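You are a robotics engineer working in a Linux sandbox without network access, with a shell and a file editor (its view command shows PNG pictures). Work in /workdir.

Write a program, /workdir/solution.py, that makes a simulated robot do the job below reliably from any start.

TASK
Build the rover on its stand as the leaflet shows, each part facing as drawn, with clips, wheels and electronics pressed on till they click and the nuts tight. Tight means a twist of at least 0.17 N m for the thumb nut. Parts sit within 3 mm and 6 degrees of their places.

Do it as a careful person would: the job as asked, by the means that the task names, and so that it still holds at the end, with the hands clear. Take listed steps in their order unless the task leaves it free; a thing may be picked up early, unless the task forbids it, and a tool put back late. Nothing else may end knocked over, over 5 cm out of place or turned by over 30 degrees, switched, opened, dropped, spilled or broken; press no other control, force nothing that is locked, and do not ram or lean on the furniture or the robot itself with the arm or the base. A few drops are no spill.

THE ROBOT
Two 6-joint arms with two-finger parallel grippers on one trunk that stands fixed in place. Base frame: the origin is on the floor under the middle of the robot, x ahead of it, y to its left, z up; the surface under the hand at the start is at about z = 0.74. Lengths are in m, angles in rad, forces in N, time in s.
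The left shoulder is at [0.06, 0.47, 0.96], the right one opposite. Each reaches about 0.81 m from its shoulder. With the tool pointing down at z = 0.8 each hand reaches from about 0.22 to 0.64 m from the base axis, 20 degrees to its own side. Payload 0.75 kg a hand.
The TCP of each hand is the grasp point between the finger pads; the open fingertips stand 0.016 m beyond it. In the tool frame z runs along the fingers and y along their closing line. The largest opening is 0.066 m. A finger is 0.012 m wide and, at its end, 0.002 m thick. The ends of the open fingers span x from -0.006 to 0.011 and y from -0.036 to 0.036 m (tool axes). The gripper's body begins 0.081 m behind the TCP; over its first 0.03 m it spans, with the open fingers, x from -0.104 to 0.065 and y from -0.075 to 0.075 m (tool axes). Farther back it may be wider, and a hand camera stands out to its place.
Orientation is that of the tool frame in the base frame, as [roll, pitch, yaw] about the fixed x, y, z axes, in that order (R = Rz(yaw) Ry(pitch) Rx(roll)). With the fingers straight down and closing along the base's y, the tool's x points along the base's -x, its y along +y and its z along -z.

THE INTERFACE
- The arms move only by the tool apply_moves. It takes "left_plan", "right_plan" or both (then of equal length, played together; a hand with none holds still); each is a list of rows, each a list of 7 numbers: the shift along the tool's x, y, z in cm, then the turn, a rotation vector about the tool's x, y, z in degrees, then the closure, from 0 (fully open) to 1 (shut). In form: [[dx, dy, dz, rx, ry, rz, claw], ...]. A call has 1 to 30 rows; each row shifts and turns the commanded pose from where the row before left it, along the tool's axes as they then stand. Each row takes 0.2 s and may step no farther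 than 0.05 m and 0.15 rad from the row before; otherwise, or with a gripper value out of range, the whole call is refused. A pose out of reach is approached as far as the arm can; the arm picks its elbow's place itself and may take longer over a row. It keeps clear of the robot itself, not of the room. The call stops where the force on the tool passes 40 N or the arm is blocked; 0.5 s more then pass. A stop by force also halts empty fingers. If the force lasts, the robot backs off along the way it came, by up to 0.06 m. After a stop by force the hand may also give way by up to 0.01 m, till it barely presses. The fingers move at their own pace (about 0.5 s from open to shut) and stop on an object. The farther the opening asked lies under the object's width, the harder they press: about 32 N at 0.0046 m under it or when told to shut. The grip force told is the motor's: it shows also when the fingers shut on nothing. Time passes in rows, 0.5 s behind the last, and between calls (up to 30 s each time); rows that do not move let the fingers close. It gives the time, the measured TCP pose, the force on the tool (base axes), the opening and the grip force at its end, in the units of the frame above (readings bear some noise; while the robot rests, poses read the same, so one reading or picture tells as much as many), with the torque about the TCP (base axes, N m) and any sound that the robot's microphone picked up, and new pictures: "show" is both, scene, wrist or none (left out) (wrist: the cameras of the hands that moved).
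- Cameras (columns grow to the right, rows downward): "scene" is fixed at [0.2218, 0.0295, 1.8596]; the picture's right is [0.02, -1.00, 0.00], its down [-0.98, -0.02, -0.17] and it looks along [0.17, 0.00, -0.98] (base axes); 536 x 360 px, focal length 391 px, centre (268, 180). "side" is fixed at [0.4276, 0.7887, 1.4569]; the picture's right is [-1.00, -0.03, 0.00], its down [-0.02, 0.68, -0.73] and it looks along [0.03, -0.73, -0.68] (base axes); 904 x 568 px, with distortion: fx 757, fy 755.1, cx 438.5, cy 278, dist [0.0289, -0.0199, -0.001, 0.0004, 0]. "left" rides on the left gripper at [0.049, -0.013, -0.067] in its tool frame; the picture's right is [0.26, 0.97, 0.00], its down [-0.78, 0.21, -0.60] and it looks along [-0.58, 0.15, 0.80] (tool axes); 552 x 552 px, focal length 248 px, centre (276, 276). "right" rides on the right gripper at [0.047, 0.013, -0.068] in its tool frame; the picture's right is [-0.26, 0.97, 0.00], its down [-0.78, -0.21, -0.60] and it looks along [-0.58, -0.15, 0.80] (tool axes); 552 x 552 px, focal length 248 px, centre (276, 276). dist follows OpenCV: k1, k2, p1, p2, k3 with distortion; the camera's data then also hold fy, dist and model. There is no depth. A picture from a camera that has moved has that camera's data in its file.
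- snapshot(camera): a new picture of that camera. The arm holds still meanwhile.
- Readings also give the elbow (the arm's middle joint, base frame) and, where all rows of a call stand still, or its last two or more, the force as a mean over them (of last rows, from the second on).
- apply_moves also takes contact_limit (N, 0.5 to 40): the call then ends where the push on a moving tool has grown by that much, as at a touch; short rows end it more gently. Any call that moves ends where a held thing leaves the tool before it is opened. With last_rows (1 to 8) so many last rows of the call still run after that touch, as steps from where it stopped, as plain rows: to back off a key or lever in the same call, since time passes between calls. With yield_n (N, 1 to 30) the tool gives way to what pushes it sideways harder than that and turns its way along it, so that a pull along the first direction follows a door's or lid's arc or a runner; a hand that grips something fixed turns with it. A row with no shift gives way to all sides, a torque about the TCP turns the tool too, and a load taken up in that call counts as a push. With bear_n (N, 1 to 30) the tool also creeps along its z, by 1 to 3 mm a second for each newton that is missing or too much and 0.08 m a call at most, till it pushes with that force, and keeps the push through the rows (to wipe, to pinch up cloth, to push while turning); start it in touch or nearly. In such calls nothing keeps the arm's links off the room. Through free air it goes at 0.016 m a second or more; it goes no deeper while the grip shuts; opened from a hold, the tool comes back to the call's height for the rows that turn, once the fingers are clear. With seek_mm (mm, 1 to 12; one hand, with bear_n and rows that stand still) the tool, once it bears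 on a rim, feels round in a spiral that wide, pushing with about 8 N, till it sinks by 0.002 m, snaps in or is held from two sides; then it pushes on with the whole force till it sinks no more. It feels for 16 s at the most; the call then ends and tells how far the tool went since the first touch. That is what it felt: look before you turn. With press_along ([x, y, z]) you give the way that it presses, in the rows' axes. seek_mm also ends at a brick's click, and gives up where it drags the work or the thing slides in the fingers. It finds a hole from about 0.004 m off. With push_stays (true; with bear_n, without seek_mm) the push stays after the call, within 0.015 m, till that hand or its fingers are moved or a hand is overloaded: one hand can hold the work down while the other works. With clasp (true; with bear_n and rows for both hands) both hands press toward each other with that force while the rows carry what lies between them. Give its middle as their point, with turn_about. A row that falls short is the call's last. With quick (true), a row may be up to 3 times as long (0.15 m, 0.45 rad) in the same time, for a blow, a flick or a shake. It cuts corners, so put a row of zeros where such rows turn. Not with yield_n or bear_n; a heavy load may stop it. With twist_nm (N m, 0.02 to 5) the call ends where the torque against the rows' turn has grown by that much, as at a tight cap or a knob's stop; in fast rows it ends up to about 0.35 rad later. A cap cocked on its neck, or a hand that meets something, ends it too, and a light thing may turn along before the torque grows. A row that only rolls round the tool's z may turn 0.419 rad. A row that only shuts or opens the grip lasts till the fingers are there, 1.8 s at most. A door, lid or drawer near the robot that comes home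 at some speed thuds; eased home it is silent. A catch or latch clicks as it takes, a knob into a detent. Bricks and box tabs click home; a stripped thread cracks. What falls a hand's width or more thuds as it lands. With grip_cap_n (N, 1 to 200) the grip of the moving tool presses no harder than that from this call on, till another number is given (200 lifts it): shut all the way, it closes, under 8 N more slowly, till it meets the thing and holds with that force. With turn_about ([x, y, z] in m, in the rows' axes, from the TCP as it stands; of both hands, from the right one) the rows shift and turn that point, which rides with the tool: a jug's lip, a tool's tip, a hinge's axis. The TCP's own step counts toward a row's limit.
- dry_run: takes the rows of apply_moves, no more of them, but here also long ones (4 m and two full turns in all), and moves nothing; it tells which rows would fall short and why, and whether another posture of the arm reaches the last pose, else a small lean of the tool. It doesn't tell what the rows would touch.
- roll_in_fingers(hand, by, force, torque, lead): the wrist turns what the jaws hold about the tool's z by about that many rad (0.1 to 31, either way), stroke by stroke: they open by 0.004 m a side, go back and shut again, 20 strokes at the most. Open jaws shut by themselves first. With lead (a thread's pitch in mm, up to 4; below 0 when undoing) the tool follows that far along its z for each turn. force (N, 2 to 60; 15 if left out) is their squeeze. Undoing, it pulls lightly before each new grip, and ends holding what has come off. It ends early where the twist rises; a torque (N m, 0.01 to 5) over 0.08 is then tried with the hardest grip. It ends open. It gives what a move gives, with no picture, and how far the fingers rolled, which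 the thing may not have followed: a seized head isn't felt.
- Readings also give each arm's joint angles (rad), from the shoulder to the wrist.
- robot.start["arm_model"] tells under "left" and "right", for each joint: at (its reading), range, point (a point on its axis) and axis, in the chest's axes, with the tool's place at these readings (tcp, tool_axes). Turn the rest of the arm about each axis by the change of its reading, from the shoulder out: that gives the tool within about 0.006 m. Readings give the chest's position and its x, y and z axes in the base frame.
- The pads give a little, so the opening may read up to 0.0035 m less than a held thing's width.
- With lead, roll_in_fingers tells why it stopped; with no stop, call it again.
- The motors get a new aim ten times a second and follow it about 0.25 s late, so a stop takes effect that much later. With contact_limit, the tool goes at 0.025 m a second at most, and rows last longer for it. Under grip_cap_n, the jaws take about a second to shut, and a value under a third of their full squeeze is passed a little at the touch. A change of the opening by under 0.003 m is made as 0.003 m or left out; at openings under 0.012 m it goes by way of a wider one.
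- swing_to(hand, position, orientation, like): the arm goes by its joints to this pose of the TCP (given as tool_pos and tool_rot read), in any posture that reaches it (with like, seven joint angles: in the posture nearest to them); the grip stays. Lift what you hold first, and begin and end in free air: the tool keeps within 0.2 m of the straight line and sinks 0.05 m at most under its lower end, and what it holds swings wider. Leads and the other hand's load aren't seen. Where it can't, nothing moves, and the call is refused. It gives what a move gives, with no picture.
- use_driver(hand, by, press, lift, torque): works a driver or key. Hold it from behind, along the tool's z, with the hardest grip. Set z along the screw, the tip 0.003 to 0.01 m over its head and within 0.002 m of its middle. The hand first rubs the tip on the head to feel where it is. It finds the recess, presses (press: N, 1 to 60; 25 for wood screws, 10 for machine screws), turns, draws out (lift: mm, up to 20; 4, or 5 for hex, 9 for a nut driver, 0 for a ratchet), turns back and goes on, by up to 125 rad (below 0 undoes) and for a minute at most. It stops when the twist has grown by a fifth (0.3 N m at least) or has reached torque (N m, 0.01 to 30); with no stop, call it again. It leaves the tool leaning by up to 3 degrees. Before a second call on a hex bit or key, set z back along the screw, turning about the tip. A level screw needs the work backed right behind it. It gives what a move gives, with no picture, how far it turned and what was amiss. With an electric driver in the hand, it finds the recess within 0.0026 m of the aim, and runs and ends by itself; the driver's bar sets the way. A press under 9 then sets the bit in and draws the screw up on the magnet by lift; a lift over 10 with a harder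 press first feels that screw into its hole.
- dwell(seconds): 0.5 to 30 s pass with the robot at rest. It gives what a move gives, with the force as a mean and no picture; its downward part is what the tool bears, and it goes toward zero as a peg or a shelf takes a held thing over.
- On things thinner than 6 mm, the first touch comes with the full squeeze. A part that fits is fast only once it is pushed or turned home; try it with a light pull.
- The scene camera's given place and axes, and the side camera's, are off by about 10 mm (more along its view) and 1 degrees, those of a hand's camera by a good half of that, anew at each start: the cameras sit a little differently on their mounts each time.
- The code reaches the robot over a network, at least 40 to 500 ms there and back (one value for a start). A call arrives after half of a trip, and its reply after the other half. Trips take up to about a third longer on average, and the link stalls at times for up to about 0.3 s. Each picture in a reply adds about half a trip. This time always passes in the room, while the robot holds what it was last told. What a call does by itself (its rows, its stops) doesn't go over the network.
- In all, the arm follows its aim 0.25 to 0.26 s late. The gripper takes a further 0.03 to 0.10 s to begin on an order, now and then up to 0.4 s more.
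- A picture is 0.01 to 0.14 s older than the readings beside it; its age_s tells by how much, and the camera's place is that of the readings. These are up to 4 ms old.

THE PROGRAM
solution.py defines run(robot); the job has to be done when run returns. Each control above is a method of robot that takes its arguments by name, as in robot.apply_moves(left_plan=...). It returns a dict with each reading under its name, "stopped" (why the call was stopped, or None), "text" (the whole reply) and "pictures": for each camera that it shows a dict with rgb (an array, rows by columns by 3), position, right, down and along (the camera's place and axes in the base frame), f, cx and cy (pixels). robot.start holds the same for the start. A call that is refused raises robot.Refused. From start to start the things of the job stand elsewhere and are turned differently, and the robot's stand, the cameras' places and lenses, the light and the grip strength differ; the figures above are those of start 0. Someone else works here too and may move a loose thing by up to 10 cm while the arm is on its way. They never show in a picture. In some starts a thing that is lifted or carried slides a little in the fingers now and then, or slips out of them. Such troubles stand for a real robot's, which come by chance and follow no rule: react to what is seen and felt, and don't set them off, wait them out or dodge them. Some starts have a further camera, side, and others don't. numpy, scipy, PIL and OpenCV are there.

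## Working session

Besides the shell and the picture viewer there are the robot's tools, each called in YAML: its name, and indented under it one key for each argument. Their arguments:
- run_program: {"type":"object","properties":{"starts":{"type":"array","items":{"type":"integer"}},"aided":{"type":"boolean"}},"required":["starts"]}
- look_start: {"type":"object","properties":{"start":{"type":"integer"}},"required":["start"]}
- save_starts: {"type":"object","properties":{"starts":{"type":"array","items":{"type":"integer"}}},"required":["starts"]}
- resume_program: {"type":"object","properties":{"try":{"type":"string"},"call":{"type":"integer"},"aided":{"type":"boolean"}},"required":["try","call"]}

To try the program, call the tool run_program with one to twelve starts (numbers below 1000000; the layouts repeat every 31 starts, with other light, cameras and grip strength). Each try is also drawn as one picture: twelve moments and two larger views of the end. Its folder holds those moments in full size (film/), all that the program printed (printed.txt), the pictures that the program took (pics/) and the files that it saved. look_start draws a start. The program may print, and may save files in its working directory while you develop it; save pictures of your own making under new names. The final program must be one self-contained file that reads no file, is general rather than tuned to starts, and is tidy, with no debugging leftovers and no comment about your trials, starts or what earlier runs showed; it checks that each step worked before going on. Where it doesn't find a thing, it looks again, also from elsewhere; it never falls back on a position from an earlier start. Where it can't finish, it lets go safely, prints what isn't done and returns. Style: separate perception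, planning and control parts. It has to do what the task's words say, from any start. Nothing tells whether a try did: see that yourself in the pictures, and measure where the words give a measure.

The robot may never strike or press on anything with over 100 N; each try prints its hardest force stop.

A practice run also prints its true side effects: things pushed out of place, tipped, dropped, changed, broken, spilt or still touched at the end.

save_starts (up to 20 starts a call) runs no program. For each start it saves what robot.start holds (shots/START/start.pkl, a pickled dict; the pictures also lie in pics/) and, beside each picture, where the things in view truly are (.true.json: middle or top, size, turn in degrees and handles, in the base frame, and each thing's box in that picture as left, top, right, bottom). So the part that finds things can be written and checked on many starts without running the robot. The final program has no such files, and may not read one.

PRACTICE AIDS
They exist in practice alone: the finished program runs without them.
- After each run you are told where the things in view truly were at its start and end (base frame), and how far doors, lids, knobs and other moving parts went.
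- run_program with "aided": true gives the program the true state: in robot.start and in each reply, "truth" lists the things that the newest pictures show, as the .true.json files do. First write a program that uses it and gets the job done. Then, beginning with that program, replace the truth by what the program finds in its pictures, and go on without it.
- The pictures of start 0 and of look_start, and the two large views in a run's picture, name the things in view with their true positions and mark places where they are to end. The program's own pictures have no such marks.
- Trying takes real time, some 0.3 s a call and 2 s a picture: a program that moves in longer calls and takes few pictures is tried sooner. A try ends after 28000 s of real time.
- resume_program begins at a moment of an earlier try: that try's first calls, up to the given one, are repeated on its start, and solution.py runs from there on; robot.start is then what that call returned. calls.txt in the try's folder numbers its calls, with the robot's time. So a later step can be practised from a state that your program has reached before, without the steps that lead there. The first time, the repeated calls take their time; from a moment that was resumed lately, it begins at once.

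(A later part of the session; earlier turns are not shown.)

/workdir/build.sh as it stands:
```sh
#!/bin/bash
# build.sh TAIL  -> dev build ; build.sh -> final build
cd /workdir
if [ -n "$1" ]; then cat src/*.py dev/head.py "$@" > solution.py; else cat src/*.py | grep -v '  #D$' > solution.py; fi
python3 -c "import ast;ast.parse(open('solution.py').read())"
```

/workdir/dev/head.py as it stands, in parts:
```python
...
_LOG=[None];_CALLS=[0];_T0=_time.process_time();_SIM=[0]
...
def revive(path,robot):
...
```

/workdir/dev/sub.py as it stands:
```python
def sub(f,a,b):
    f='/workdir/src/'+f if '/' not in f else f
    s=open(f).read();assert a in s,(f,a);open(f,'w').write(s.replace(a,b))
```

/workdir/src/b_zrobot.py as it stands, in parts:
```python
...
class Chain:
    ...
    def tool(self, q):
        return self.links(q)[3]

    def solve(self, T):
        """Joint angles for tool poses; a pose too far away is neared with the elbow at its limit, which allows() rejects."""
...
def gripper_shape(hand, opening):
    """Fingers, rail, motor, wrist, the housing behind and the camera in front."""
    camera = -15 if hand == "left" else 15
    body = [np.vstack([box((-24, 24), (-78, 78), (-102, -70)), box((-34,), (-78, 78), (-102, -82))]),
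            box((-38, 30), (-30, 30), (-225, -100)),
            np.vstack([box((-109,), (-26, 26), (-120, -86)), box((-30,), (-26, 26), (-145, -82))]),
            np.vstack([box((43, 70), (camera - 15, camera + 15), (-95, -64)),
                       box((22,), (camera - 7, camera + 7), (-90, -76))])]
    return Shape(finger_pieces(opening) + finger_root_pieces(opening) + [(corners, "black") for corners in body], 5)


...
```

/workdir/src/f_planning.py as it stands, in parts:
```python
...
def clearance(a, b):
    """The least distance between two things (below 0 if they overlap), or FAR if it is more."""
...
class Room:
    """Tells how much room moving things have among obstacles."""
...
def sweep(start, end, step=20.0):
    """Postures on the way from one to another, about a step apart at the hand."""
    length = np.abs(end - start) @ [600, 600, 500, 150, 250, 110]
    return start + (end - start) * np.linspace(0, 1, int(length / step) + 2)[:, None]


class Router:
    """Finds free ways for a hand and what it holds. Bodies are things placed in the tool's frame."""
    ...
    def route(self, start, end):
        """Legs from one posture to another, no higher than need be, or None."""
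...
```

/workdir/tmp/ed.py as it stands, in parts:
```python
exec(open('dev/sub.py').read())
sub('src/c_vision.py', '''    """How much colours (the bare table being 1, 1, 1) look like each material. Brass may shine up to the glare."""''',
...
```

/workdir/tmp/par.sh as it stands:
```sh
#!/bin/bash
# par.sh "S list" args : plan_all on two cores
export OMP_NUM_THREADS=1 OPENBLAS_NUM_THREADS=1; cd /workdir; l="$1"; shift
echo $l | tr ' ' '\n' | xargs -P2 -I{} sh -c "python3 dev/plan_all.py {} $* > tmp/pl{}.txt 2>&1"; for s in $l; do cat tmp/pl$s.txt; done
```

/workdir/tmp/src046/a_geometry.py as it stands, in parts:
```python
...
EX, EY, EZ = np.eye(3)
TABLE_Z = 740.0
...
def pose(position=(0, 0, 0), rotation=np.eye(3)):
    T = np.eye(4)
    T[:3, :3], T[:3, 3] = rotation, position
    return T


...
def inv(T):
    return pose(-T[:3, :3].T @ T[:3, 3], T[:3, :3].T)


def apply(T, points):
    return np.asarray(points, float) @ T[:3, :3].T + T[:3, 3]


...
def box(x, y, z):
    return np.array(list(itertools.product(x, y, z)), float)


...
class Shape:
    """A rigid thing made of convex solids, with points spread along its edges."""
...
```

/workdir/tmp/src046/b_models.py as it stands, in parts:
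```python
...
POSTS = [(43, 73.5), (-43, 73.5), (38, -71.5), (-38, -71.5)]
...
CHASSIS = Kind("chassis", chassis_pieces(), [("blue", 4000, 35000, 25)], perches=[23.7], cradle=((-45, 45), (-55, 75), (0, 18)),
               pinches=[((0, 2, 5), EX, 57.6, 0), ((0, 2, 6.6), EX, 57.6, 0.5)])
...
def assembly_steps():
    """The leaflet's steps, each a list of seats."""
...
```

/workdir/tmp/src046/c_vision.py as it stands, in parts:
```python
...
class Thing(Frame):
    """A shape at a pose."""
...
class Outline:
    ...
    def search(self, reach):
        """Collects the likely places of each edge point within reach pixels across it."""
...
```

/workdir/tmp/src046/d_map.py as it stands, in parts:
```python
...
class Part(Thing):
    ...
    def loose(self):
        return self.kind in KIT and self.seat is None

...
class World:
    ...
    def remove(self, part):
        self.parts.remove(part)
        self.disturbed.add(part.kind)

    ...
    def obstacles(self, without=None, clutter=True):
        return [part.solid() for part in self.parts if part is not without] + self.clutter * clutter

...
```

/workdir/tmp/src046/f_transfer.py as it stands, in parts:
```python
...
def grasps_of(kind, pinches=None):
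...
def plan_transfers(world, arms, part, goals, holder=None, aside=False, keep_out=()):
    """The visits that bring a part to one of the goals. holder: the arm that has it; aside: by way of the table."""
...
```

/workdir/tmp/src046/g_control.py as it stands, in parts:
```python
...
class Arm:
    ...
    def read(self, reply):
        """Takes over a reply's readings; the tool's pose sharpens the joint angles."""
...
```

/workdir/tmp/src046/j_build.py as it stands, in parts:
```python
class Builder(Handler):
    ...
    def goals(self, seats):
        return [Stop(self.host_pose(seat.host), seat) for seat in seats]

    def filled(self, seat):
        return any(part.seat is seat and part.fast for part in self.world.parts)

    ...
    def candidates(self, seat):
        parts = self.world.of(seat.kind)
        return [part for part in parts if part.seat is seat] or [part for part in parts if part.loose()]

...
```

```bash
cd /workdir; cat > tmp/e1.py <<'EOF'
exec(open('dev/sub.py').read())
sub('src/b_zrobot.py','box((-34,), (-78, 78), (-102, -82))','box((-34,), (-78, 78), (-102, -85.5))')
sub('src/b_zrobot.py','''            box((-38, 30), (-30, 30), (-225, -100)),
            np.vstack([box((-109,), (-26, 26), (-120, -86)), box((-30,), (-26, 26), (-145, -82))]),
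''','''            np.vstack([box((-109,), (-26, 26), (-120, -86)), box((-30,), (-26, 26), (-145, -85.5))]),
            box((-38, 30), (-30, 30), (-225, -100)),
''')
sub('src/b_zrobot.py','"""Fingers, rail, motor, wrist, the housing behind and the camera in front."""','"""Fingers, rail, the housing behind, the wrist and the camera in front."""')
EOF
python3 tmp/e1.py; ls tmp/found*.pkl | tr '\n' ' '; tmp/par.sh "3 13" | cut -c1-400; cat tmp/oldpl/pl13.txt | cut -c1-400
```

```text
tmp/found0.pkl tmp/found1.pkl tmp/found12.pkl tmp/found17.pkl tmp/found19.pkl tmp/found2.pkl tmp/found23.pkl tmp/found26.pkl tmp/found6.pkl tmp/found8.pkl tmp/found9.pkl ===== 3 stand [475.   3.] missing ['spacer']
  32 transfers 19s: (motor rw19t15), (sensor rw42t20), (spacer lw12t30), (clip lw27t45), (clip rw27t45), (sq lw55t15 4.3), (sq rw55t15 4.2), (st r14), (st l9), (st r26), (st l26), (sensor rw45t40), (sensor lw42t36)
===== 13 stand [422. -52.] missing []
  trouble there was no way to put the spacer aside
  FAIL chassis [0. 0.] there was no way to put the spacer aside
  37 transfers 40s: (motor rw19t0), (mb nut rw24t10), (FETCH spacer rw38t10 True), (clip rw27t0), (clip rw27t35), (clip rw27t0), (clip rw27t35), (sq lw55t15 4.3), (sq rw55t10 4.2), (spacer rw12t6), (st r26), (st r12), (st r26), (st r26), (board rw44t5), (sensor rw42t10), (sensor lw45t40), (sensor lw42t41)
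===== 13 stand [422. -52.] missing []
  trouble there was no way to put the spacer aside
  FAIL chassis [0. 0.] there was no way to put the spacer aside
  trouble no spacer could be brought to its seat
  trouble no spacer could be brought to its seat
  trouble no spacer could be brought to its seat
  FAIL spacer [-38.  -71.5] no spacer could be brought to its seat
  35 transfers 68s: (motor rw19t0), (mb nut rw24t10), (FETCH spacer rw38t10 True), (clip rw27t0), (sq lw55t15 4.3), (sq rw55t5 4.1), (FETCH spacer rw25t0 True), (FETCH spacer rw25t0 True), (FETCH spacer rw25t0 True), (st r26), (st r12), (st r26), (st r26), (board rw44t5), (sensor rw42t10), (sensor lw45t40), (sensor lw42t41)
```

```bash
cd /workdir; cat > tmp/d22.py <<'EOF'
exec(open('/workdir/dev/plan_lib.py').read())
ch=Thing(CHASSIS.body,np.eye(4));seats=[x for step in assembly_steps() for x in step]
for seat in (seats[2],seats[4]):
  for g in grasps_of(seat.kind):
    for S in seat.kind.symmetries:
        T=seat.T@S@g.T
        t=np.degrees(np.arctan2(T[1,2],-T[2,2]))
        if abs(T[0,2])<.05 and 34<t<51 and T[2,0]>0 and g.cost==0:
            G=gripper_shape('left',g.opening)
            print(seat.kind.name,round(t),T[:3,3].round(1),round(clearance(Thing(G,T),ch),1),apply(inv(T),(*POSTS[3],62.2)).round(1), [round(clearance(Thing(Shape([(s.corners,'black')],5),T),ch),1) for s in G.solids])
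EOF
python3 tmp/d22.py
```

```text
motor 50 [-39.   10.9  19.4] -13.4 [-20.2   1.  -90.6] [3.5, 2.8, 16.2, 14.5, -13.4, -0.0, 8.2, 30.0]
motor 45 [-39.   11.4  20.4] -6.0 [-29.    1.  -88.2] [4.0, 2.8, 18.9, 16.9, -6.0, -2.1, 10.7, 30.0]
motor 40 [-39.   12.   21.3] -0.4 [-37.6   1.  -85. ] [4.4, 2.7, 21.8, 20.1, 2.7, -0.4, 13.2, 30.0]
motor 35 [-39.   12.7  22.1] 2.7 [-45.9   1.  -81.1] [4.3, 2.7, 25.2, 24.8, 10.5, 3.6, 18.0, 30.0]
motor 50 [-39.   10.9  13.4] -13.5 [-15.6   1.  -94.5] [1.7, 1.6, 13.6, 10.9, -13.5, 0.1, 4.4, 30.0]
motor 45 [-39.   11.4  14.4] -10.3 [-24.8   1.  -92.4] [1.7, 1.6, 16.0, 13.1, -10.3, -1.6, 6.5, 30.0]
motor 40 [-39.   12.   15.3] -5.0 [-33.8   1.  -89.6] [1.7, 1.7, 20.0, 17.1, -1.4, -5.0, 9.4, 30.0]
motor 35 [-39.   12.7  16.1] -1.3 [-42.5   1.  -86. ] [1.6, 1.9, 22.1, 20.5, 7.2, -1.3, 13.1, 30.0]
clip 50 [-39.   11.3  26. ] -8.0 [-25.5   1.1 -86.7] [8.3, 6.4, 21.5, 19.5, -8.0, 0.0, 12.1, 30.0]
clip 45 [-39.   11.8  27. ] 0.6 [-34.    1.1 -83.8] [7.9, 6.4, 24.4, 22.4, 0.6, 0.6, 15.1, 30.0]
clip 40 [-39.   12.4  27.9] 4.3 [-42.2   1.1 -80.3] [7.5, 6.4, 27.2, 25.2, 8.6, 4.3, 17.8, 30.0]
clip 35 [-39.   13.1  28.7] 6.4 [-50.1   1.1 -76. ] [7.7, 6.4, 29.8, 27.8, 16.2, 8.8, 23.2, 30.0]
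clip 35 [-39.   13.1  28.7] 6.4 [-50.1   1.  -76. ] [7.7, 6.4, 29.8, 27.8, 16.2, 8.8, 23.2, 30.0]
clip 40 [-39.   12.4  27.9] 4.3 [-42.2   1.  -80.3] [7.5, 6.4, 27.2, 25.2, 8.6, 4.3, 17.8, 30.0]
clip 45 [-39.   11.8  27. ] 0.6 [-34.    1.  -83.8] [7.9, 6.4, 24.4, 22.4, 0.6, 0.6, 15.1, 30.0]
clip 50 [-39.   11.3  26. ] -8.0 [-25.5   1.  -86.7] [8.3, 6.4, 21.5, 19.5, -8.0, 0.0, 12.1, 30.0]
```

```bash
cd /workdir; cat > tmp/d23.py <<'EOF'
import re,glob,collections
res=collections.defaultdict(list)
for f in sorted(glob.glob('runs/04[2-6]_start*/log.txt')):
    cur=None
    for l in open(f,errors='ignore'):
        m=re.match(r'\[(\d+)[^\]]*\] (\w+) ?(.*)',l)
        if not m: continue
        c,w,rest=m.groups()
        if w=='plan':
            legs=rest.split('|')[1:]
            cur=(int(re.search(r'tilt (\d+)',legs[-1]).group(1)),[]) if rest.startswith('clip') and len(legs)==2 else None
        if cur and w=='push': cur[1].append(int(rest.split()[0]))
        if cur and w=='seated': res[cur[0]//5*5].append(str(cur[1][-1] if cur[1] else 0)+('*' if cur[1].count(6)>1 else ''));cur=None
        if cur and w=='TROUBLE' and 'home' in rest: res[cur[0]//5*5].append('FAIL'+f[5:17]);cur=None
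for k in sorted(res): print(k,' '.join(res[k]))
EOF
python3 tmp/d23.py
```

```text
5 16 20 16
10 9
15 12 12
40 9 9
45 12 9 20 12 9 9 12 9 9 9 12 9 9 6 9 9 9 9 9 9 9 9 9 9 9 9 9 FAIL043_start106 9 9 9 9 12 12 9 12 9 9 9 9 9 12 9 9 9 12 9 9 9 9 9 9 9 9 12 9 12 9 6 6 16 9 12 9 12 9 9 9 9 9 9 9 9 9 9
```

```bash
cd /workdir; cat > tmp/e1.py <<'EOF'
exec(open('dev/sub.py').read())
sub('src/b_zrobot.py','(-102, -85.5))','(-102, -86.5))')
sub('src/b_zrobot.py','(-145, -85.5))','(-145, -86.5))')
EOF
python3 tmp/e1.py; python3 tmp/d22.py | cut -c1-50; (time tmp/par.sh "0 1 2 3 5 6 7 8 9 10 11 12 17 19 23 26") > tmp/par_all.txt 2>&1;  grep -E "=====|FAIL|trouble|Error|real|transfers" tmp/par_all.txt | cut -c1-60; for s in 0 1 2 3 5 6 7 8 9 10 11 12 17 19 23 26; do grep -o "[0-9]* transfers" tmp/oldpl/pl$s.txt | cut -d' ' -f1; done | tr '\n' ' '
```

```text
motor 50 [-39.   10.9  19.4] -13.4 [-20.2   1.  -9
motor 45 [-39.   11.4  20.4] -5.5 [-29.    1.  -88
motor 40 [-39.   12.   21.3] 0.4 [-37.6   1.  -85.
motor 35 [-39.   12.7  22.1] 2.7 [-45.9   1.  -81.
motor 50 [-39.   10.9  13.4] -13.2 [-15.6   1.  -9
motor 45 [-39.   11.4  14.4] -10.3 [-24.8   1.  -9
motor 40 [-39.   12.   15.3] -4.1 [-33.8   1.  -89
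motor 35 [-39.   12.7  16.1] -0.5 [-42.5   1.  -86
clip 50 [-39.   11.3  26. ] -7.6 [-25.5   1.1 -86.
clip 45 [-39.   11.8  27. ] 1.0 [-34.    1.1 -83.8
clip 40 [-39.   12.4  27.9] 5.2 [-42.2   1.1 -80.3
clip 35 [-39.   13.1  28.7] 6.4 [-50.1   1.1 -76. 
clip 35 [-39.   13.1  28.7] 6.4 [-50.1   1.  -76. 
clip 40 [-39.   12.4  27.9] 5.2 [-42.2   1.  -80.3
clip 45 [-39.   11.8  27. ] 1.0 [-34.    1.  -83.8
clip 50 [-39.   11.3  26. ] -7.6 [-25.5   1.  -86.
===== 0 stand [528. 102.] missing ['thumb nut']
  35 transfers 25s: (attery lw38t10), (sensor rw45t50), (mb 
===== 1 stand [532. -98.] missing []
  37 transfers 26s: (motor rw19t10), (beacon rw21t8), (senso
===== 2 stand [529. -50.] missing []
  36 transfers 20s: (r deck rw10t20), (clip lw27t25), (mb nu
===== 3 stand [475.   3.] missing ['spacer']
  30 transfers 18s: (motor rw19t15), (sensor rw42t20), (spac
===== 5 stand [476.   3.] missing ['deck rest']
  31 transfers 13s: (clip lw27t0), (mb nut rw24t10), (sq lw5
===== 6 stand [483. 100.] missing ['spacer']
  33 transfers 17s: (clip lw27t0), (beacon lw21t8), (clip lw
===== 7 stand [479.  -1.] missing []
  trouble there was no way to put the clip aside
  33 transfers 18s: (clip lw27t5), (FETCH clip rw38t45 True)
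===== 8 stand [425.  -0.] missing ['spacer']
  32 transfers 26s: (attery rw38t0), (mb nut rw24t25), (clip
===== 9 stand [524.  -3.] missing ['deck rest', 'thumb nut']
  29 transfers 15s: (clip lw27t10), (clip lw14t5), (sq lw55t
===== 10 stand [429. -49.] missing ['spacer', 'thumb nut']
  28 transfers 31s: (clip lw27t0), (clip lw27t15), (sq lw55t
===== 11 stand [427. -48.] missing []
  35 transfers 32s: (mb nut rw24t10), (board rw53t25), (r de
===== 12 stand [477.  52.] missing ['spacer', 'thumb nut']
  28 transfers 14s: (clip lw27t0), (sq lw55t10 4.2), (sq rw5
===== 17 stand [520. -97.] missing ['deck rest', 'spacer']
  37 transfers 25s: (motor rw19t5), (r deck rw44t10), (mb nu
===== 19 stand [476.   3.] missing ['deck rest']
  30 transfers 19s: (r deck rw44t20), (sq lw55t15 4.3), (sq 
===== 23 stand [427. -50.] missing ['deck rest']
  31 transfers 20s: (r deck rw44t11), (motor lw19t0), (clip 
===== 26 stand [ 474. -101.] missing []
  35 transfers 32s: (attery rw38t5), (clip rw27t0), (spacer 
real	3m9.095s
35 37 36 30 31 32 33 32 29 28 35 28 36 30 31 34 
```

```bash
cd /workdir; sed -i 's/(-102, -86.5))/(-102, -87))/; s/(-145, -86.5))/(-145, -87))/' src/b_zrobot.py
cat tmp/d18.py; sed -n '/^def finger_pieces/,/^def finger_shape/p' src/b_zrobot.py; sed -n '/^def stand_pieces/,/^def /p;/^def leaflet_pieces/,/^def /p;/^def board_pieces/,/^def /p' src/b_models.py; sed -n '/^class Part/,$p' src/d_map.py
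```

```text
exec(open('/workdir/dev/plan_lib.py').read())
def state_after(s,call):
    ns=sorted(int(f.split('state')[-1][:-4]) for f in glob.glob(f'/workdir/runs/046_start{s}/state*.pkl'));n=min([n for n in ns if n>=call] or [ns[-1]])
    return revive(f'/workdir/runs/046_start{s}/state{n}.pkl',None),n
CASES=((221,780,'board'),(223,594,'board'),(223,700,'sensor'),(224,582,'spacer'),(225,628,'thumb nut'),(226,233,'clip'),(227,781,'thumb nut'),(230,620,'thumb nut'))
if sys.argv[0].endswith('d18.py'):
  for s,call,name in CASES:
    st,n=state_after(s,call);W=st.world;S=W.of(STAND)[0];L=W.of(LEAFLET)[0]
    for p in W.parts:
        if p.kind.name==name and p.loose() and norm(p.middle()-S.middle())<200:
            near=sorted((round(clearance(p.solid(),o),1),o.part.kind.name if o.part else 'clutter') for o in W.obstacles(p))[:3]
            print(s,n,name,p.middle().round(),p.T[2,:3].round(2),'in stand',apply(inv(S.T),p.middle()).round(),'leaf',apply(inv(L.T),p.middle()).round(),near)
            diag(st,stop_of(p),p,name);print('   fetch',len(plan_fetch(W,st.arms,p)))
def finger_pieces(opening, margin=0.0):
    """The tapering ends of both fingers, in the tool's frame."""
    wider = margin * np.array([-1, 1])
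    return [(np.vstack([box((-2, 8) + wider, k * (opening / 2 + np.array([0.15, 1.75]) + wider), (16 + margin,)),
                        box((-18.6, 17.7) + 2 * wider, k * (opening / 2 + np.array([4.5, 22.2]) + 2 * wider), (-32,))]),
             "black") for k in SIDES]


def finger_root_pieces(opening):
    levels = [((-18.6, 17.7), (4.5, 22.2), -32), ((-25, 28), (5, 25), -41), ((-28, 28), (6, 25), -55),
              ((-20, 20), (3, 25), -73)]
    return [(np.vstack([box(x, k * (opening / 2 + np.array(y)), (z,)) for x, y, z in levels]), "black") for k in SIDES]


def finger_shape(opening, margin=0.0):
def stand_pieces():
    top = STAND_HEIGHT
    pieces = [(box((-27, 27), (-45.5, 74.5), (0, top)), "wood"), (box((-45, 45), (-35.5, 64.5), (0, 3.5)), "white")]
    pieces += [(lathe([(r, top), (r, top + 10.7), (r - 1.4, top + 13)], (0, y), sides=12), "metal")
               for r, y in ((2.4, 2.5), (3.9, 62.5))]
    return pieces + [mark(3.1, 3.5, (37 * k, y)) for k in SIDES for y in (-25.5, 54.5)]


def chassis_pieces():
def board_pieces():
    pieces = [(slab(26.7, 34, 3.3, (0, 1.6)), "green"), (box((-7.1, 7.1), (19.9, 34), (1.6, 12)), "white"),
              (box((-6.9, 6.9), (-8.9, 4.9), (1.6, 2.8)), "hole")]
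    for k in SIDES:
        pieces += [(box((21.5 * k, 26.6 * k), (-22, 22), (1.6, 10.1)), "black")]
        pieces += [mark(1.9, 1.6, (21 * k, y)) for y in (-28, 28)]
    return pieces


def sensor_pieces():
def leaflet_pieces():
    sheet = box((0, 1.5), (-210, 210), (0, 297)) @ rot(LEAFLET_LEAN * EY).T
    return [(sheet, "white")]


def peg_plate_pieces():
class Part(Thing):
    """A thing of a known kind. seat: where it sits on the rover; levels: poses that tell its height and lean there."""

    def __init__(self, kind, T, seat=None, levels=None):
        super().__init__(kind.shape, T)
        self.kind, self.body, self.seat, self.levels = kind, kind.body, seat, levels
        self.absences, self.fast, self.checked, self.turned = 0, False, False, 0.0

    def middle(self):
        return apply(self.T, self.shape.centre)

    def loose(self):
        return self.kind in KIT and self.seat is None

    def solid(self):
        return Thing(self.body, self.T, self)


class Load(Part):
    """A part in a hand. Its poses are in the tool's frame; the anchor is where it was when last it moved there."""

    def __init__(self, kind, T, grip, width):
        """grip: the tool's pose in the part's frame with the pinched faces flat between the fingers."""
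        super().__init__(kind, T)
        self.anchor, self.pinch, self.across, self.width = self.T, apply(grip, PAD), grip[:3, 1], width
        self.refused = False

    def settle(self, picture, others):
        """Takes its pose from a picture in which the fingers have just shut on it where it lay."""
        tool = picture.T @ inv(picture.calibration.mount())
        centred = pose((0, -apply(self.T, self.pinch)[1], 0)) @ self.T
        results = []
        for T in (centred, spin(self.squaring(), PAD) @ centred):
            thing = Thing(self.shape, tool @ T)
            ties = [Tie(thing, (1.5, 1.5, 0.4), np.array([1, 1, 4]) * DEG, at=pose(apply(tool, PAD)))]
            results.append((Fit([(picture, thing)], ties, others).run(8, 500).quality(thing)[0], inv(tool) @ thing.T))
        quality, T = max(results, key=lambda entry: entry[0])
        note("settle", round(quality, 2), gap(self.T, T) * [1, 1, 1, 57, 57, 57], "pinch at", apply(T, self.pinch))  #D
        self.T = self.anchor = T

    def squaring(self):
        """The turn by which the fingers bring the pinched faces flat against themselves."""
        return rotvec(turn_onto(self.T[:3, :3] @ self.across, EY))

    def follow(self, picture, others):
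        """Takes its pose from a picture, allowing for a slip. Returns how well the picture bears it out."""
        tool = picture.T @ inv(picture.calibration.mount())

        def fit(T, shift, turn, reach):
            thing = Thing(self.shape, tool @ T)
            ties = [Tie(thing, shift, np.array(turn) * DEG, at=tool @ pose(PAD))]
            return Fit([(picture, thing)], ties, others).run(reach, 500).outlines[0]

        firm, slipped = fit(self.anchor, 0.3, 0.4, 3), fit(self.anchor, (3, 0.5, 3), (1.5, 8, 1.5), 10)
        if max(firm.quality(), slipped.quality()) < 0.4:
            tries = [pose(shift) @ spin(angle * DEG * EY, PAD) @ self.anchor
                     for angle in (-24, -12, 0, 12, 24) for shift in (0 * EZ, 5 * EZ)]
            slipped = max([slipped] + [fit(T, (4, 0.5, 4), (2, 8, 2), 12) for T in tries], key=Outline.quality)
        outline = slipped if slipped.outdoes(firm) else firm
        self.T = inv(tool) @ outline.thing.T
        if outline is slipped:
            note("SLIP", gap(self.anchor, self.T) * [1, 1, 1, 57, 57, 57], round(firm.quality(), 2), round(outline.quality(), 2), round(firm.support().sum()), round(outline.support().sum()))  #D
            self.anchor = self.T
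        note("load", self.kind.name, round(outline.quality(), 2), gap(self.anchor, self.T) * [1, 1, 1, 57, 57, 57], "free", gap(self.anchor, inv(tool) @ slipped.thing.T) * [1, 1, 1, 57, 57, 57], round(slipped.quality(), 2))  #D
        picture.riders.append(Thing(self.body, inv(picture.calibration.mount()) @ self.T))
        return outline.quality()


class Sighting:
    """Where one picture shows a part, relative to the camera."""

    def __init__(self, outline, part):
        picture = outline.picture
        self.calibration, self.reading, self.part = picture.calibration, picture.reading, part
        self.seen, information = outline.evidence()
        ray = inv(self.seen)[:3, 3] - part.shape.centre
        extent = np.ptp(picture.project(outline.points()), axis=0).mean() + 1
        floor = np.diag(np.repeat([0.2 + 0.001 * norm(ray), 0.2 * DEG + 0.3 / extent], 3) ** 2)
        floor[:3, :3] += np.outer(ray, ray) * (0.5 / extent + 0.01 * (part.kind is WHEEL)) ** 2
        if part.kind.axle is not None:
            floor[3:, 3:] += 1e4 * np.outer(part.kind.axle, part.kind.axle)
        self.information = soften(information, floor)

    def repeated_by(self, picture, within=0.15):
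        return picture.calibration is self.calibration and np.abs(picture.reading - self.reading).max() < within


class World:
    """What stands where, as far as the pictures have told."""

    def __init__(self, calibrations):
        self.calibrations, self.sightings = calibrations, []
        self.parts, self.clutter, self.table = [], [Thing(trunk_shape(), np.eye(4))], np.zeros((0, 3))
        self.around_deck, self.disturbed = [], set()

    def of(self, kind):
        return [part for part in self.parts if part.kind is kind]

    def add(self, part):
        """Enters a part that was found. The table reaches at least that far; a cradle under it will stay, but none is in it."""
        self.parts.append(part)
        self.clutter[1:] = [cradle for cradle in self.clutter[1:] if clearance(cradle, part.solid()) > -4]
        self.table = np.vstack([self.table, part.middle()])
        footing = pose((*part.T[:2, 3], TABLE_Z), rot(np.arctan2(part.T[1, 0], part.T[0, 0]) * EZ))
        if part.kind.cradle and abs(part.T[2, 3] - part.kind.perches[0][2, 3]) < 2.5:
            self.clutter.append(Thing(part.kind.cradle, footing))
        if part.kind is DECK and not self.around_deck:
            self.around_deck.append(Thing(Shape([(slab(100, 130, 60, (0, 15)), "wood")], 8), footing))

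    def unsafe(self):
        """Where nothing should be put down: around the rover, and where the deck's rest may lie hidden."""
        return [Thing(rover_shadow(True), self.of(STAND)[0].T)] + self.around_deck * (not self.of(DECK_REST))

    def remove(self, part):
        self.parts.remove(part)
        self.disturbed.add(part.kind)

    def moved(self, part, T):
        """Gives a part a new pose; its earlier sightings stay with the old one."""
        ghost = copy.copy(part)
        for sighting in self.sightings:
            sighting.part = ghost if sighting.part is part else sighting.part
        part.T, part.absences = T, 0

    def obstacles(self, without=None, clutter=True):
        return [part.solid() for part in self.parts if part is not without] + self.clutter * clutter

    def register(self, picture, reach=4, parts=None, slack=1.0):
        """Sets a picture's camera by the known parts in it, and notes where it shows them. Returns their qualities."""
        parts = [part for part in (self.parts if parts is None else parts)
                 if picture.share_seen(part) > 0.15 and norm(part.middle() - picture.T[:3, 3]) < 12 * part.shape.radius + 200]
        stand_ins = [Thing(part.shape, part.T) for part in parts]
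        ties = [Tie(picture, 2 * slack, 0.4 * DEG * slack)] + [Tie(thing, slack, slack * DEG) for thing in stand_ins]
        others = [part for part in self.parts if part not in parts]
        fit = Fit([(picture, thing) for thing in stand_ins], ties, others).run(reach, 400)
        qualities = {}
        for part, outline in zip(parts, fit.outlines):
            if outline.weight.sum() > 6:
                qualities[part] = outline.quality()
                if qualities[part] > 0.4:
                    self.sightings = [s for s in self.sightings if not (s.part is part and s.repeated_by(picture))]
                    self.sightings.append(Sighting(outline, part))
                    part.absences = 0
                elif qualities[part] < 0.2 and outline.weight.sum() > 15:
                    part.absences += 1
        return qualities

    def observe(self, picture, focus, thorough):
        """Corrects the arm's pose by a picture, going mainly by one part; if thorough, also the whole map."""
        qualities = self.register(picture)
        if thorough:
            self.adjust(1)
        sightings = [sighting for sighting in self.sightings if sighting.reading is picture.reading]
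        if qualities.get(focus, 0) <= 0.4:
            sightings += [sighting for sighting in self.sightings if sighting.part is focus and sighting.repeated_by(picture, 0.25)]
        doubt = np.diag(np.repeat([0.5, 0.5 * DEG], 3) ** 2)
        picture.calibration.localise(picture.reading, [
            (-slope[:, :6], weights if part is focus else soften(weights, doubt), miss)
            for part, slope, weights, miss in self.terms(sightings, 6.0)])
        picture.place()
        note("observe", " ".join(f"{'*' * (s.part is focus)}{s.part.kind.name[:5]}:{qualities.get(s.part, 0):.2f}({s.miss[0]:.1f},{s.miss[1]:.1f},{s.miss[2]:.1f})" for s in sightings), "low", [(p.kind.name[:5], round(q, 2)) for p, q in qualities.items() if q <= 0.4], "local", picture.calibration.local * 1000)  #D
        return qualities

    def tipped(self, picture):
        """Whether a picture shows the chassis tipped over an edge of the stand."""
        chassis, outlines = self.of(CHASSIS)[0], []
        others = [part for part in self.parts if part is not chassis]
        for T in [np.eye(4)] + [spin(angle * DEG * axis, edge) for edge, axis in STAND_EDGES for angle in (4, 8, 13)]:
            trial = Thing(chassis.shape, chassis.T @ T)
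            outlines += Fit([(picture, trial)], [Tie(trial, 1.5, 2 * DEG)], others).run(5, 400).outlines
        best = max(outlines, key=lambda outline: outline.support().sum())
        note("tipped", round(angle_between(best.thing.T[:3, 2], chassis.T[:3, 2]) / DEG, 1), round(best.quality(), 2))  #D
        return best.quality() > 0.3 and angle_between(best.thing.T[:3, 2], chassis.T[:3, 2]) > 1.8 * DEG

    def adjust(self, rounds=3):
        """Finds the calibrations and the parts' poses that agree best with all sightings."""
        parts = list(dict.fromkeys(sighting.part for sighting in self.sightings))
        first = 18 * len(self.calibrations)
        slots = {part: first + 6 * k + np.arange(6) for k, part in enumerate(parts)}
        for turn in range(rounds):
            leniency = 4.0 * 3 ** (rounds - 1 - turn)
            information, pull = np.zeros((first + 6 * len(parts),) * 2), np.zeros(first + 6 * len(parts))
            for number, calibration in enumerate(self.calibrations):
                own = 18 * number + np.arange(18)
                information[np.ix_(own, own)] += calibration.prior
                pull[own] -= calibration.prior @ calibration.values
                sightings = [sighting for sighting in self.sightings if sighting.calibration is calibration]
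                for part, slope, weights, miss in self.terms(sightings, leniency):
                    index = np.r_[own, slots[part]]
                    information[np.ix_(index, index)] += slope.T @ weights @ slope
                    pull[index] -= slope.T @ weights @ miss
            for part, index in slots.items():
                weights, miss = self.lying(part, leniency)
                information[index, index] += weights + np.repeat([30.0, 0.3], 3) ** -2
                pull[index] += weights * miss
            change = np.linalg.solve(information, pull)
            for number, calibration in enumerate(self.calibrations):
                calibration.values = calibration.values + change[18 * number:18 * number + 18]
            for part, index in slots.items():
                part.T = twist(change[index], part.T[:3, 3]) @ part.T
                if part.kind.grounded(part.T)[2, 3] > part.T[2, 3] + 1:
                    part.T = part.kind.settled(part.T)

    @staticmethod
    def terms(sightings, leniency):
        """For each of some sightings by one arm: its part, and the slope, weights and size of its miss."""
        if not sightings:
            return
        cameras, slopes = sightings[0].calibration.slopes(np.array([s.reading for s in sightings]),
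                                                          np.array([s.part.T[:3, 3] for s in sightings]))
        for sighting, camera, slope in zip(sightings, cameras, slopes):
            seen = camera @ sighting.seen
            T = sighting.part.T if sighting.part.kind.axle is None else sighting.part.kind.nearest(sighting.part.T, seen)
            axes = np.kron(np.eye(2), seen[:3, :3])
            miss, weights = gap(seen, T), axes @ sighting.information @ axes.T
            sighting.miss, sighting.chi = miss, miss @ weights @ miss  #D
            yield sighting.part, np.c_[-slope, np.eye(6)], weights / (1 + miss @ weights @ miss / leniency ** 2), miss

    @staticmethod
    def lying(part, leniency):
        """Weights and misses of a part's height and lean, if it seems to lie flat."""
        miss = gap(part.T, part.kind.settled(part.T, part.levels))
        weights = np.array([0, 0, 0.3 ** -2, (0.2 * DEG) ** -2, (0.2 * DEG) ** -2, 0])
        if part.kind not in (STAND, LEAFLET):
            weights = weights / (1 + weights @ miss ** 2 / (1.5 * leniency) ** 2) ** 2
        return weights, miss
```

```bash
cd /workdir; export OMP_NUM_THREADS=1 OPENBLAS_NUM_THREADS=1; sed -n '/^def diag/,$p' dev/plan_lib.py; time python3 tmp/d18.py 2>&1 | cut -c1-260
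```

```text
def diag(st,stop,part,name):
    K=part.kind;W=st.world
    holds=[(a,g) for a in st.arms for g in grasps_of(K)];room=Room(W.obstacles(part))
    tr=Transfers(K,holds,stop,[],[stop],room,room);c=tr.cost[0];out=collections.defaultdict(collections.Counter)
    for y,h in zip(*np.nonzero(np.isfinite(c))):
        a,g=holds[h];T=stop.poses(K)[0][y]@g.T;sh=gripper_shape(a.hand,g.opening)
        why={(o.part.kind.name if o.part else 'clutter') for r in (0,18,45) for o,d in room.within(Thing(sh,pose(r*EZ)@T),1)}
        if height_over_table(Thing(sh,T))<0.7: why.add('table')
        t=angle_between(T[:3,2],-EZ)/DEG*(-1 if T[2,0]>0 else 1)
        out[a.hand[0],round(g.width),int(round(t/10)*10)][','.join(sorted(w[:5] for w in why)) or 'OK']+=1
    print('   ',name,stop.T[:3,3].round(),'up',stop.T[2,:3].round(1),' '.join(f"{k[0]}w{k[1]}t{k[2]}:"+('OK%d'%v['OK'] if 'OK' in v else '/'.join(list(v)[:2])) for k,v in sorted(out.items())))
221 799 board [ 422. -162.  745.] [-0.    0.03 -1.  ] in stand [111. -10.   5.] leaf [-133. -275.    2.] [(18.1, 'wheel'), (26.9, 'stand'), (27.1, 'chassis')]
    board [ 422. -162.  751.] up [-0.  0. -1.] rw53t-40:wheel/batte,beaco,chass,motor,space,thumb,upper rw53t-30:wheel/batte,beaco,chass,motor,space,thumb,upper rw53t-20:wheel/chass,motor,space,thumb,upper,wheel rw53t-10:upper,wheel/chass,motor,thumb,upper,whe
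   fetch 0
223 614 board [466.  16. 745.] [ 0.    0.02 -1.  ] in stand [ 84. -17.   5.] leaf [-209. -174.    3.] [(5.1, 'stand'), (18.6, 'wheel'), (27.5, 'chassis')]
    board [466.  16. 751.] up [ 0.  0. -1.] lw53t-40:batte,beaco,chass,clip,motor,space,stand,thumb,upper,wheel lw53t-30:batte,beaco,chass,clip,motor,space,stand,thumb,upper,wheel/batte,beaco,chass,clip,motor,space,stand,thumb,upper lw53t-20:beaco,chass,clip,m
   fetch 0
223 700 sensor [502.  50. 754.] [ 0.28 -0.96 -0.08] in stand [50. 19. 14.] leaf [-174. -138.   12.] [(-0.4, 'board'), (1.4, 'stand'), (8.2, 'wheel')]
    sensor [504.  60. 749.] up [ 0.3 -1.  -0.1] lw21t-40:batte,beaco,board,chass,clip,motor,space,stand,thumb,upper/batte,beaco,board,chass,motor,space,stand,thumb,upper lw21t-30:batte,beaco,board,chass,clip,motor,space,stand,thumb,upper/batte,beaco,board,chas
   fetch 0
224 582 spacer [569.  50. 746.] [-1. -0.  0.] in stand [-50.  91.   6.] leaf [-119.   49.    6.] [(10.1, 'stand'), (24.1, 'wheel'), (28.1, 'chassis')]
    spacer [569.  50. 746.] up [-1. -0.  0.] lw12t-40:wheel lw12t-30:wheel
   fetch 0
225 651 thumb nut [598.  -2. 746.] [-0. -0.  1.] in stand [  1. 173.   6.] leaf [-40. -54.   5.] [(28.2, 'leaflet'), (30.0, 'battery'), (30.0, 'beacon')]
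    thumb nut [598.  -2. 740.] up [-0. -0.  1.] lw24t-40:chass,motor,space,upper,wheel lw24t40:upper,wheel/chass,motor,space,upper,wheel lw24t50:chass,space,upper,wheel/chass,motor,space,upper,wheel rw24t-40:chass,clip,motor,space,thumb,upper,wheel/chass,motor
   fetch 0
226 251 clip [679.  42. 748.] [-0. -1. -0.] in stand [-47. 154.   8.] leaf [-61. 102.   8.] [(30.0, 'battery'), (30.0, 'beacon'), (30.0, 'board')]
    clip [679.  42. 748.] up [-0. -1. -0.] 
   fetch 0
227 818 thumb nut [347. -34. 747.] [-0.  0.  1.] in stand [-16. -82.   7.] leaf [-283.  124.    7.] [(9.0, 'chassis'), (24.7, 'stand'), (30.0, 'battery')]
    thumb nut [347. -34. 740.] up [-0.  0.  1.] lw24t-40:batte,chass,clip,motor,stand,upper,wheel/batte,chass,clip,motor,stand,upper lw24t-30:batte,chass,clip,motor,stand,upper,wheel/batte,chass,stand,upper,wheel lw24t-20:batte,chass,clip,stand,thumb,upper,whe
   fetch 0
230 658 thumb nut [286. -49. 746.] [ 0. -0.  1.] in stand [  -2. -136.    6.] leaf [-251.  -53.    6.] [(30.0, 'battery'), (30.0, 'beacon'), (30.0, 'board')]
    thumb nut [286. -49. 740.] up [ 0. -0.  1.] lw24t-40:batte,chass,clip,motor,space,stand,upper,wheel/batte,chass,space,upper lw24t-30:batte,chass,clip,motor,space,upper/batte,chass,clip,motor,space,upper,wheel lw24t-20:chass,motor,space,upper/batte,chass,cl
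   fetch 2
230 658 thumb nut [532. -96. 746.] [0. 0. 1.] in stand [ 42. 111.   7.] leaf [  -5. -104.    6.] [(-0.7, 'leaflet'), (24.5, 'stand'), (25.4, 'wheel')]
    thumb nut [532. -96. 740.] up [0. 0. 1.] rw24t-40:batte,chass,clip,leafl,motor,space,stand,upper,wheel/batte,chass,clip,motor,space,stand,upper,wheel rw24t-30:batte,chass,clip,leafl,motor,space,stand,upper,wheel/batte,chass,clip,motor,space,stand,upper,whe
   fetch 0
230 658 thumb nut [295.  34. 752.] [ 0.38  0.92 -0.  ] in stand [ -85. -128.   12.] leaf [-241.   29.   11.] [(30.0, 'battery'), (30.0, 'beacon'), (30.0, 'board')]
    thumb nut [300.  37. 752.] up [ 0.4  0.9 -0. ] lw24t-40:space,upper/clutt,upper lw24t-30:OK1 lw24t-20:OK1 lw24t-10:OK3 lw24t10:OK13 lw24t20:OK9 lw24t30:OK11 lw24t40:OK5 lw24t50:OK1 rw24t-40:clutt rw24t-30:clutt rw24t-20:chass,space,upper/clutt,upper rw24t-
   fetch 2
real	0m55.206s
user	0m54.441s
sys	0m0.724s
```

```bash
cd /workdir; export OMP_NUM_THREADS=1 OPENBLAS_NUM_THREADS=1; cat > tmp/d24.py <<'EOF'
exec(open('/workdir/dev/plan_lib.py').read())
_LOG[0]=open('/dev/null','w')
for s in (220,228):
  ns=sorted(int(f.split('state')[-1][:-4]) for f in glob.glob(f'/workdir/runs/046_start{s}/state*.pkl'))
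  for n in ns[2::4]:
    st=revive(f'/workdir/runs/046_start{s}/state{n}.pkl',None);W=st.world
    seat=next((x for x in st.seats if not st.filled(x)),None)
    if not seat or not st.candidates(seat): continue
    p=st.candidates(seat)[0]
    if not p.loose(): continue
    c,v=plan_transfers(W,st.arms,p,st.goals([seat]))
    if len(v)<2: continue
    a=v[0].arm;W.remove(p)
    r=Router(a.chain,[Thing(gripper_shape(a.hand,round(v[0].grasp.width)),np.eye(4)),Thing(p.body,inv(v[0].T)@p.T)],Room(W.obstacles()))
    q0=a.chain.solve(pose(30*EZ)@v[0].T);q1=a.chain.solve(pose(v[1].stop.out+17*EZ)@v[1].T)
    t=time.time();legs=r.route(q0,q1);dt=time.time()-t
    z=[a.chain.tool(q)[2,3]-TABLE_Z for leg in legs for x,y in zip(leg,leg[1:]) for q in sweep(x,y)]
    print(s,n,p.kind.name,'seat' if v[1].stop.seat else 'park','from',round(z[0]),'peak',round(max(z)),'to',round(z[-1]),len(legs),'%.1fs'%dt)
EOF
python3 tmp/d24.py; cat dev/t_plain.py
```

```text
220 76 chassis seat from 70 peak 121 to 96 3 0.0s
220 148 motor seat from 56 peak 184 to 103 3 0.1s
220 282 clip seat from 49 peak 165 to 115 3 0.1s
220 440 spacer seat from 48 peak 208 to 168 3 0.1s
220 605 thumb nut seat from 47 peak 194 to 144 3 0.1s
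220 713 beacon seat from 48 peak 185 to 149 3 0.0s
220 805 sensor seat from 50 peak 230 to 150 3 0.2s
228 77 chassis seat from 70 peak 120 to 95 3 0.0s
228 154 motor seat from 56 peak 183 to 102 3 0.1s
228 387 motor seat from 76 peak 180 to 100 3 0.1s
228 477 clip seat from 48 peak 165 to 115 3 0.1s
228 639 spacer seat from 74 peak 197 to 172 3 0.0s
228 766 thumb nut seat from 48 peak 196 to 146 3 0.1s
228 843 beacon park from 53 peak 174 to 64 3 0.2s
228 962 sensor park from 50 peak 141 to 61 3 0.1s
def run(robot):
    _LOG[0]=open('log.txt','w');robot=Recorder(robot)
    st=Builder(robot)
    try: st.work();checkpoint(st)
    except Exception: note(_tb.format_exc());print('FAILED')
```

```bash
cd /workdir; ./build.sh dev/t_plain.py; rm -rf tmp/src047; cp -r src tmp/src047
```

```text
(no output)
```

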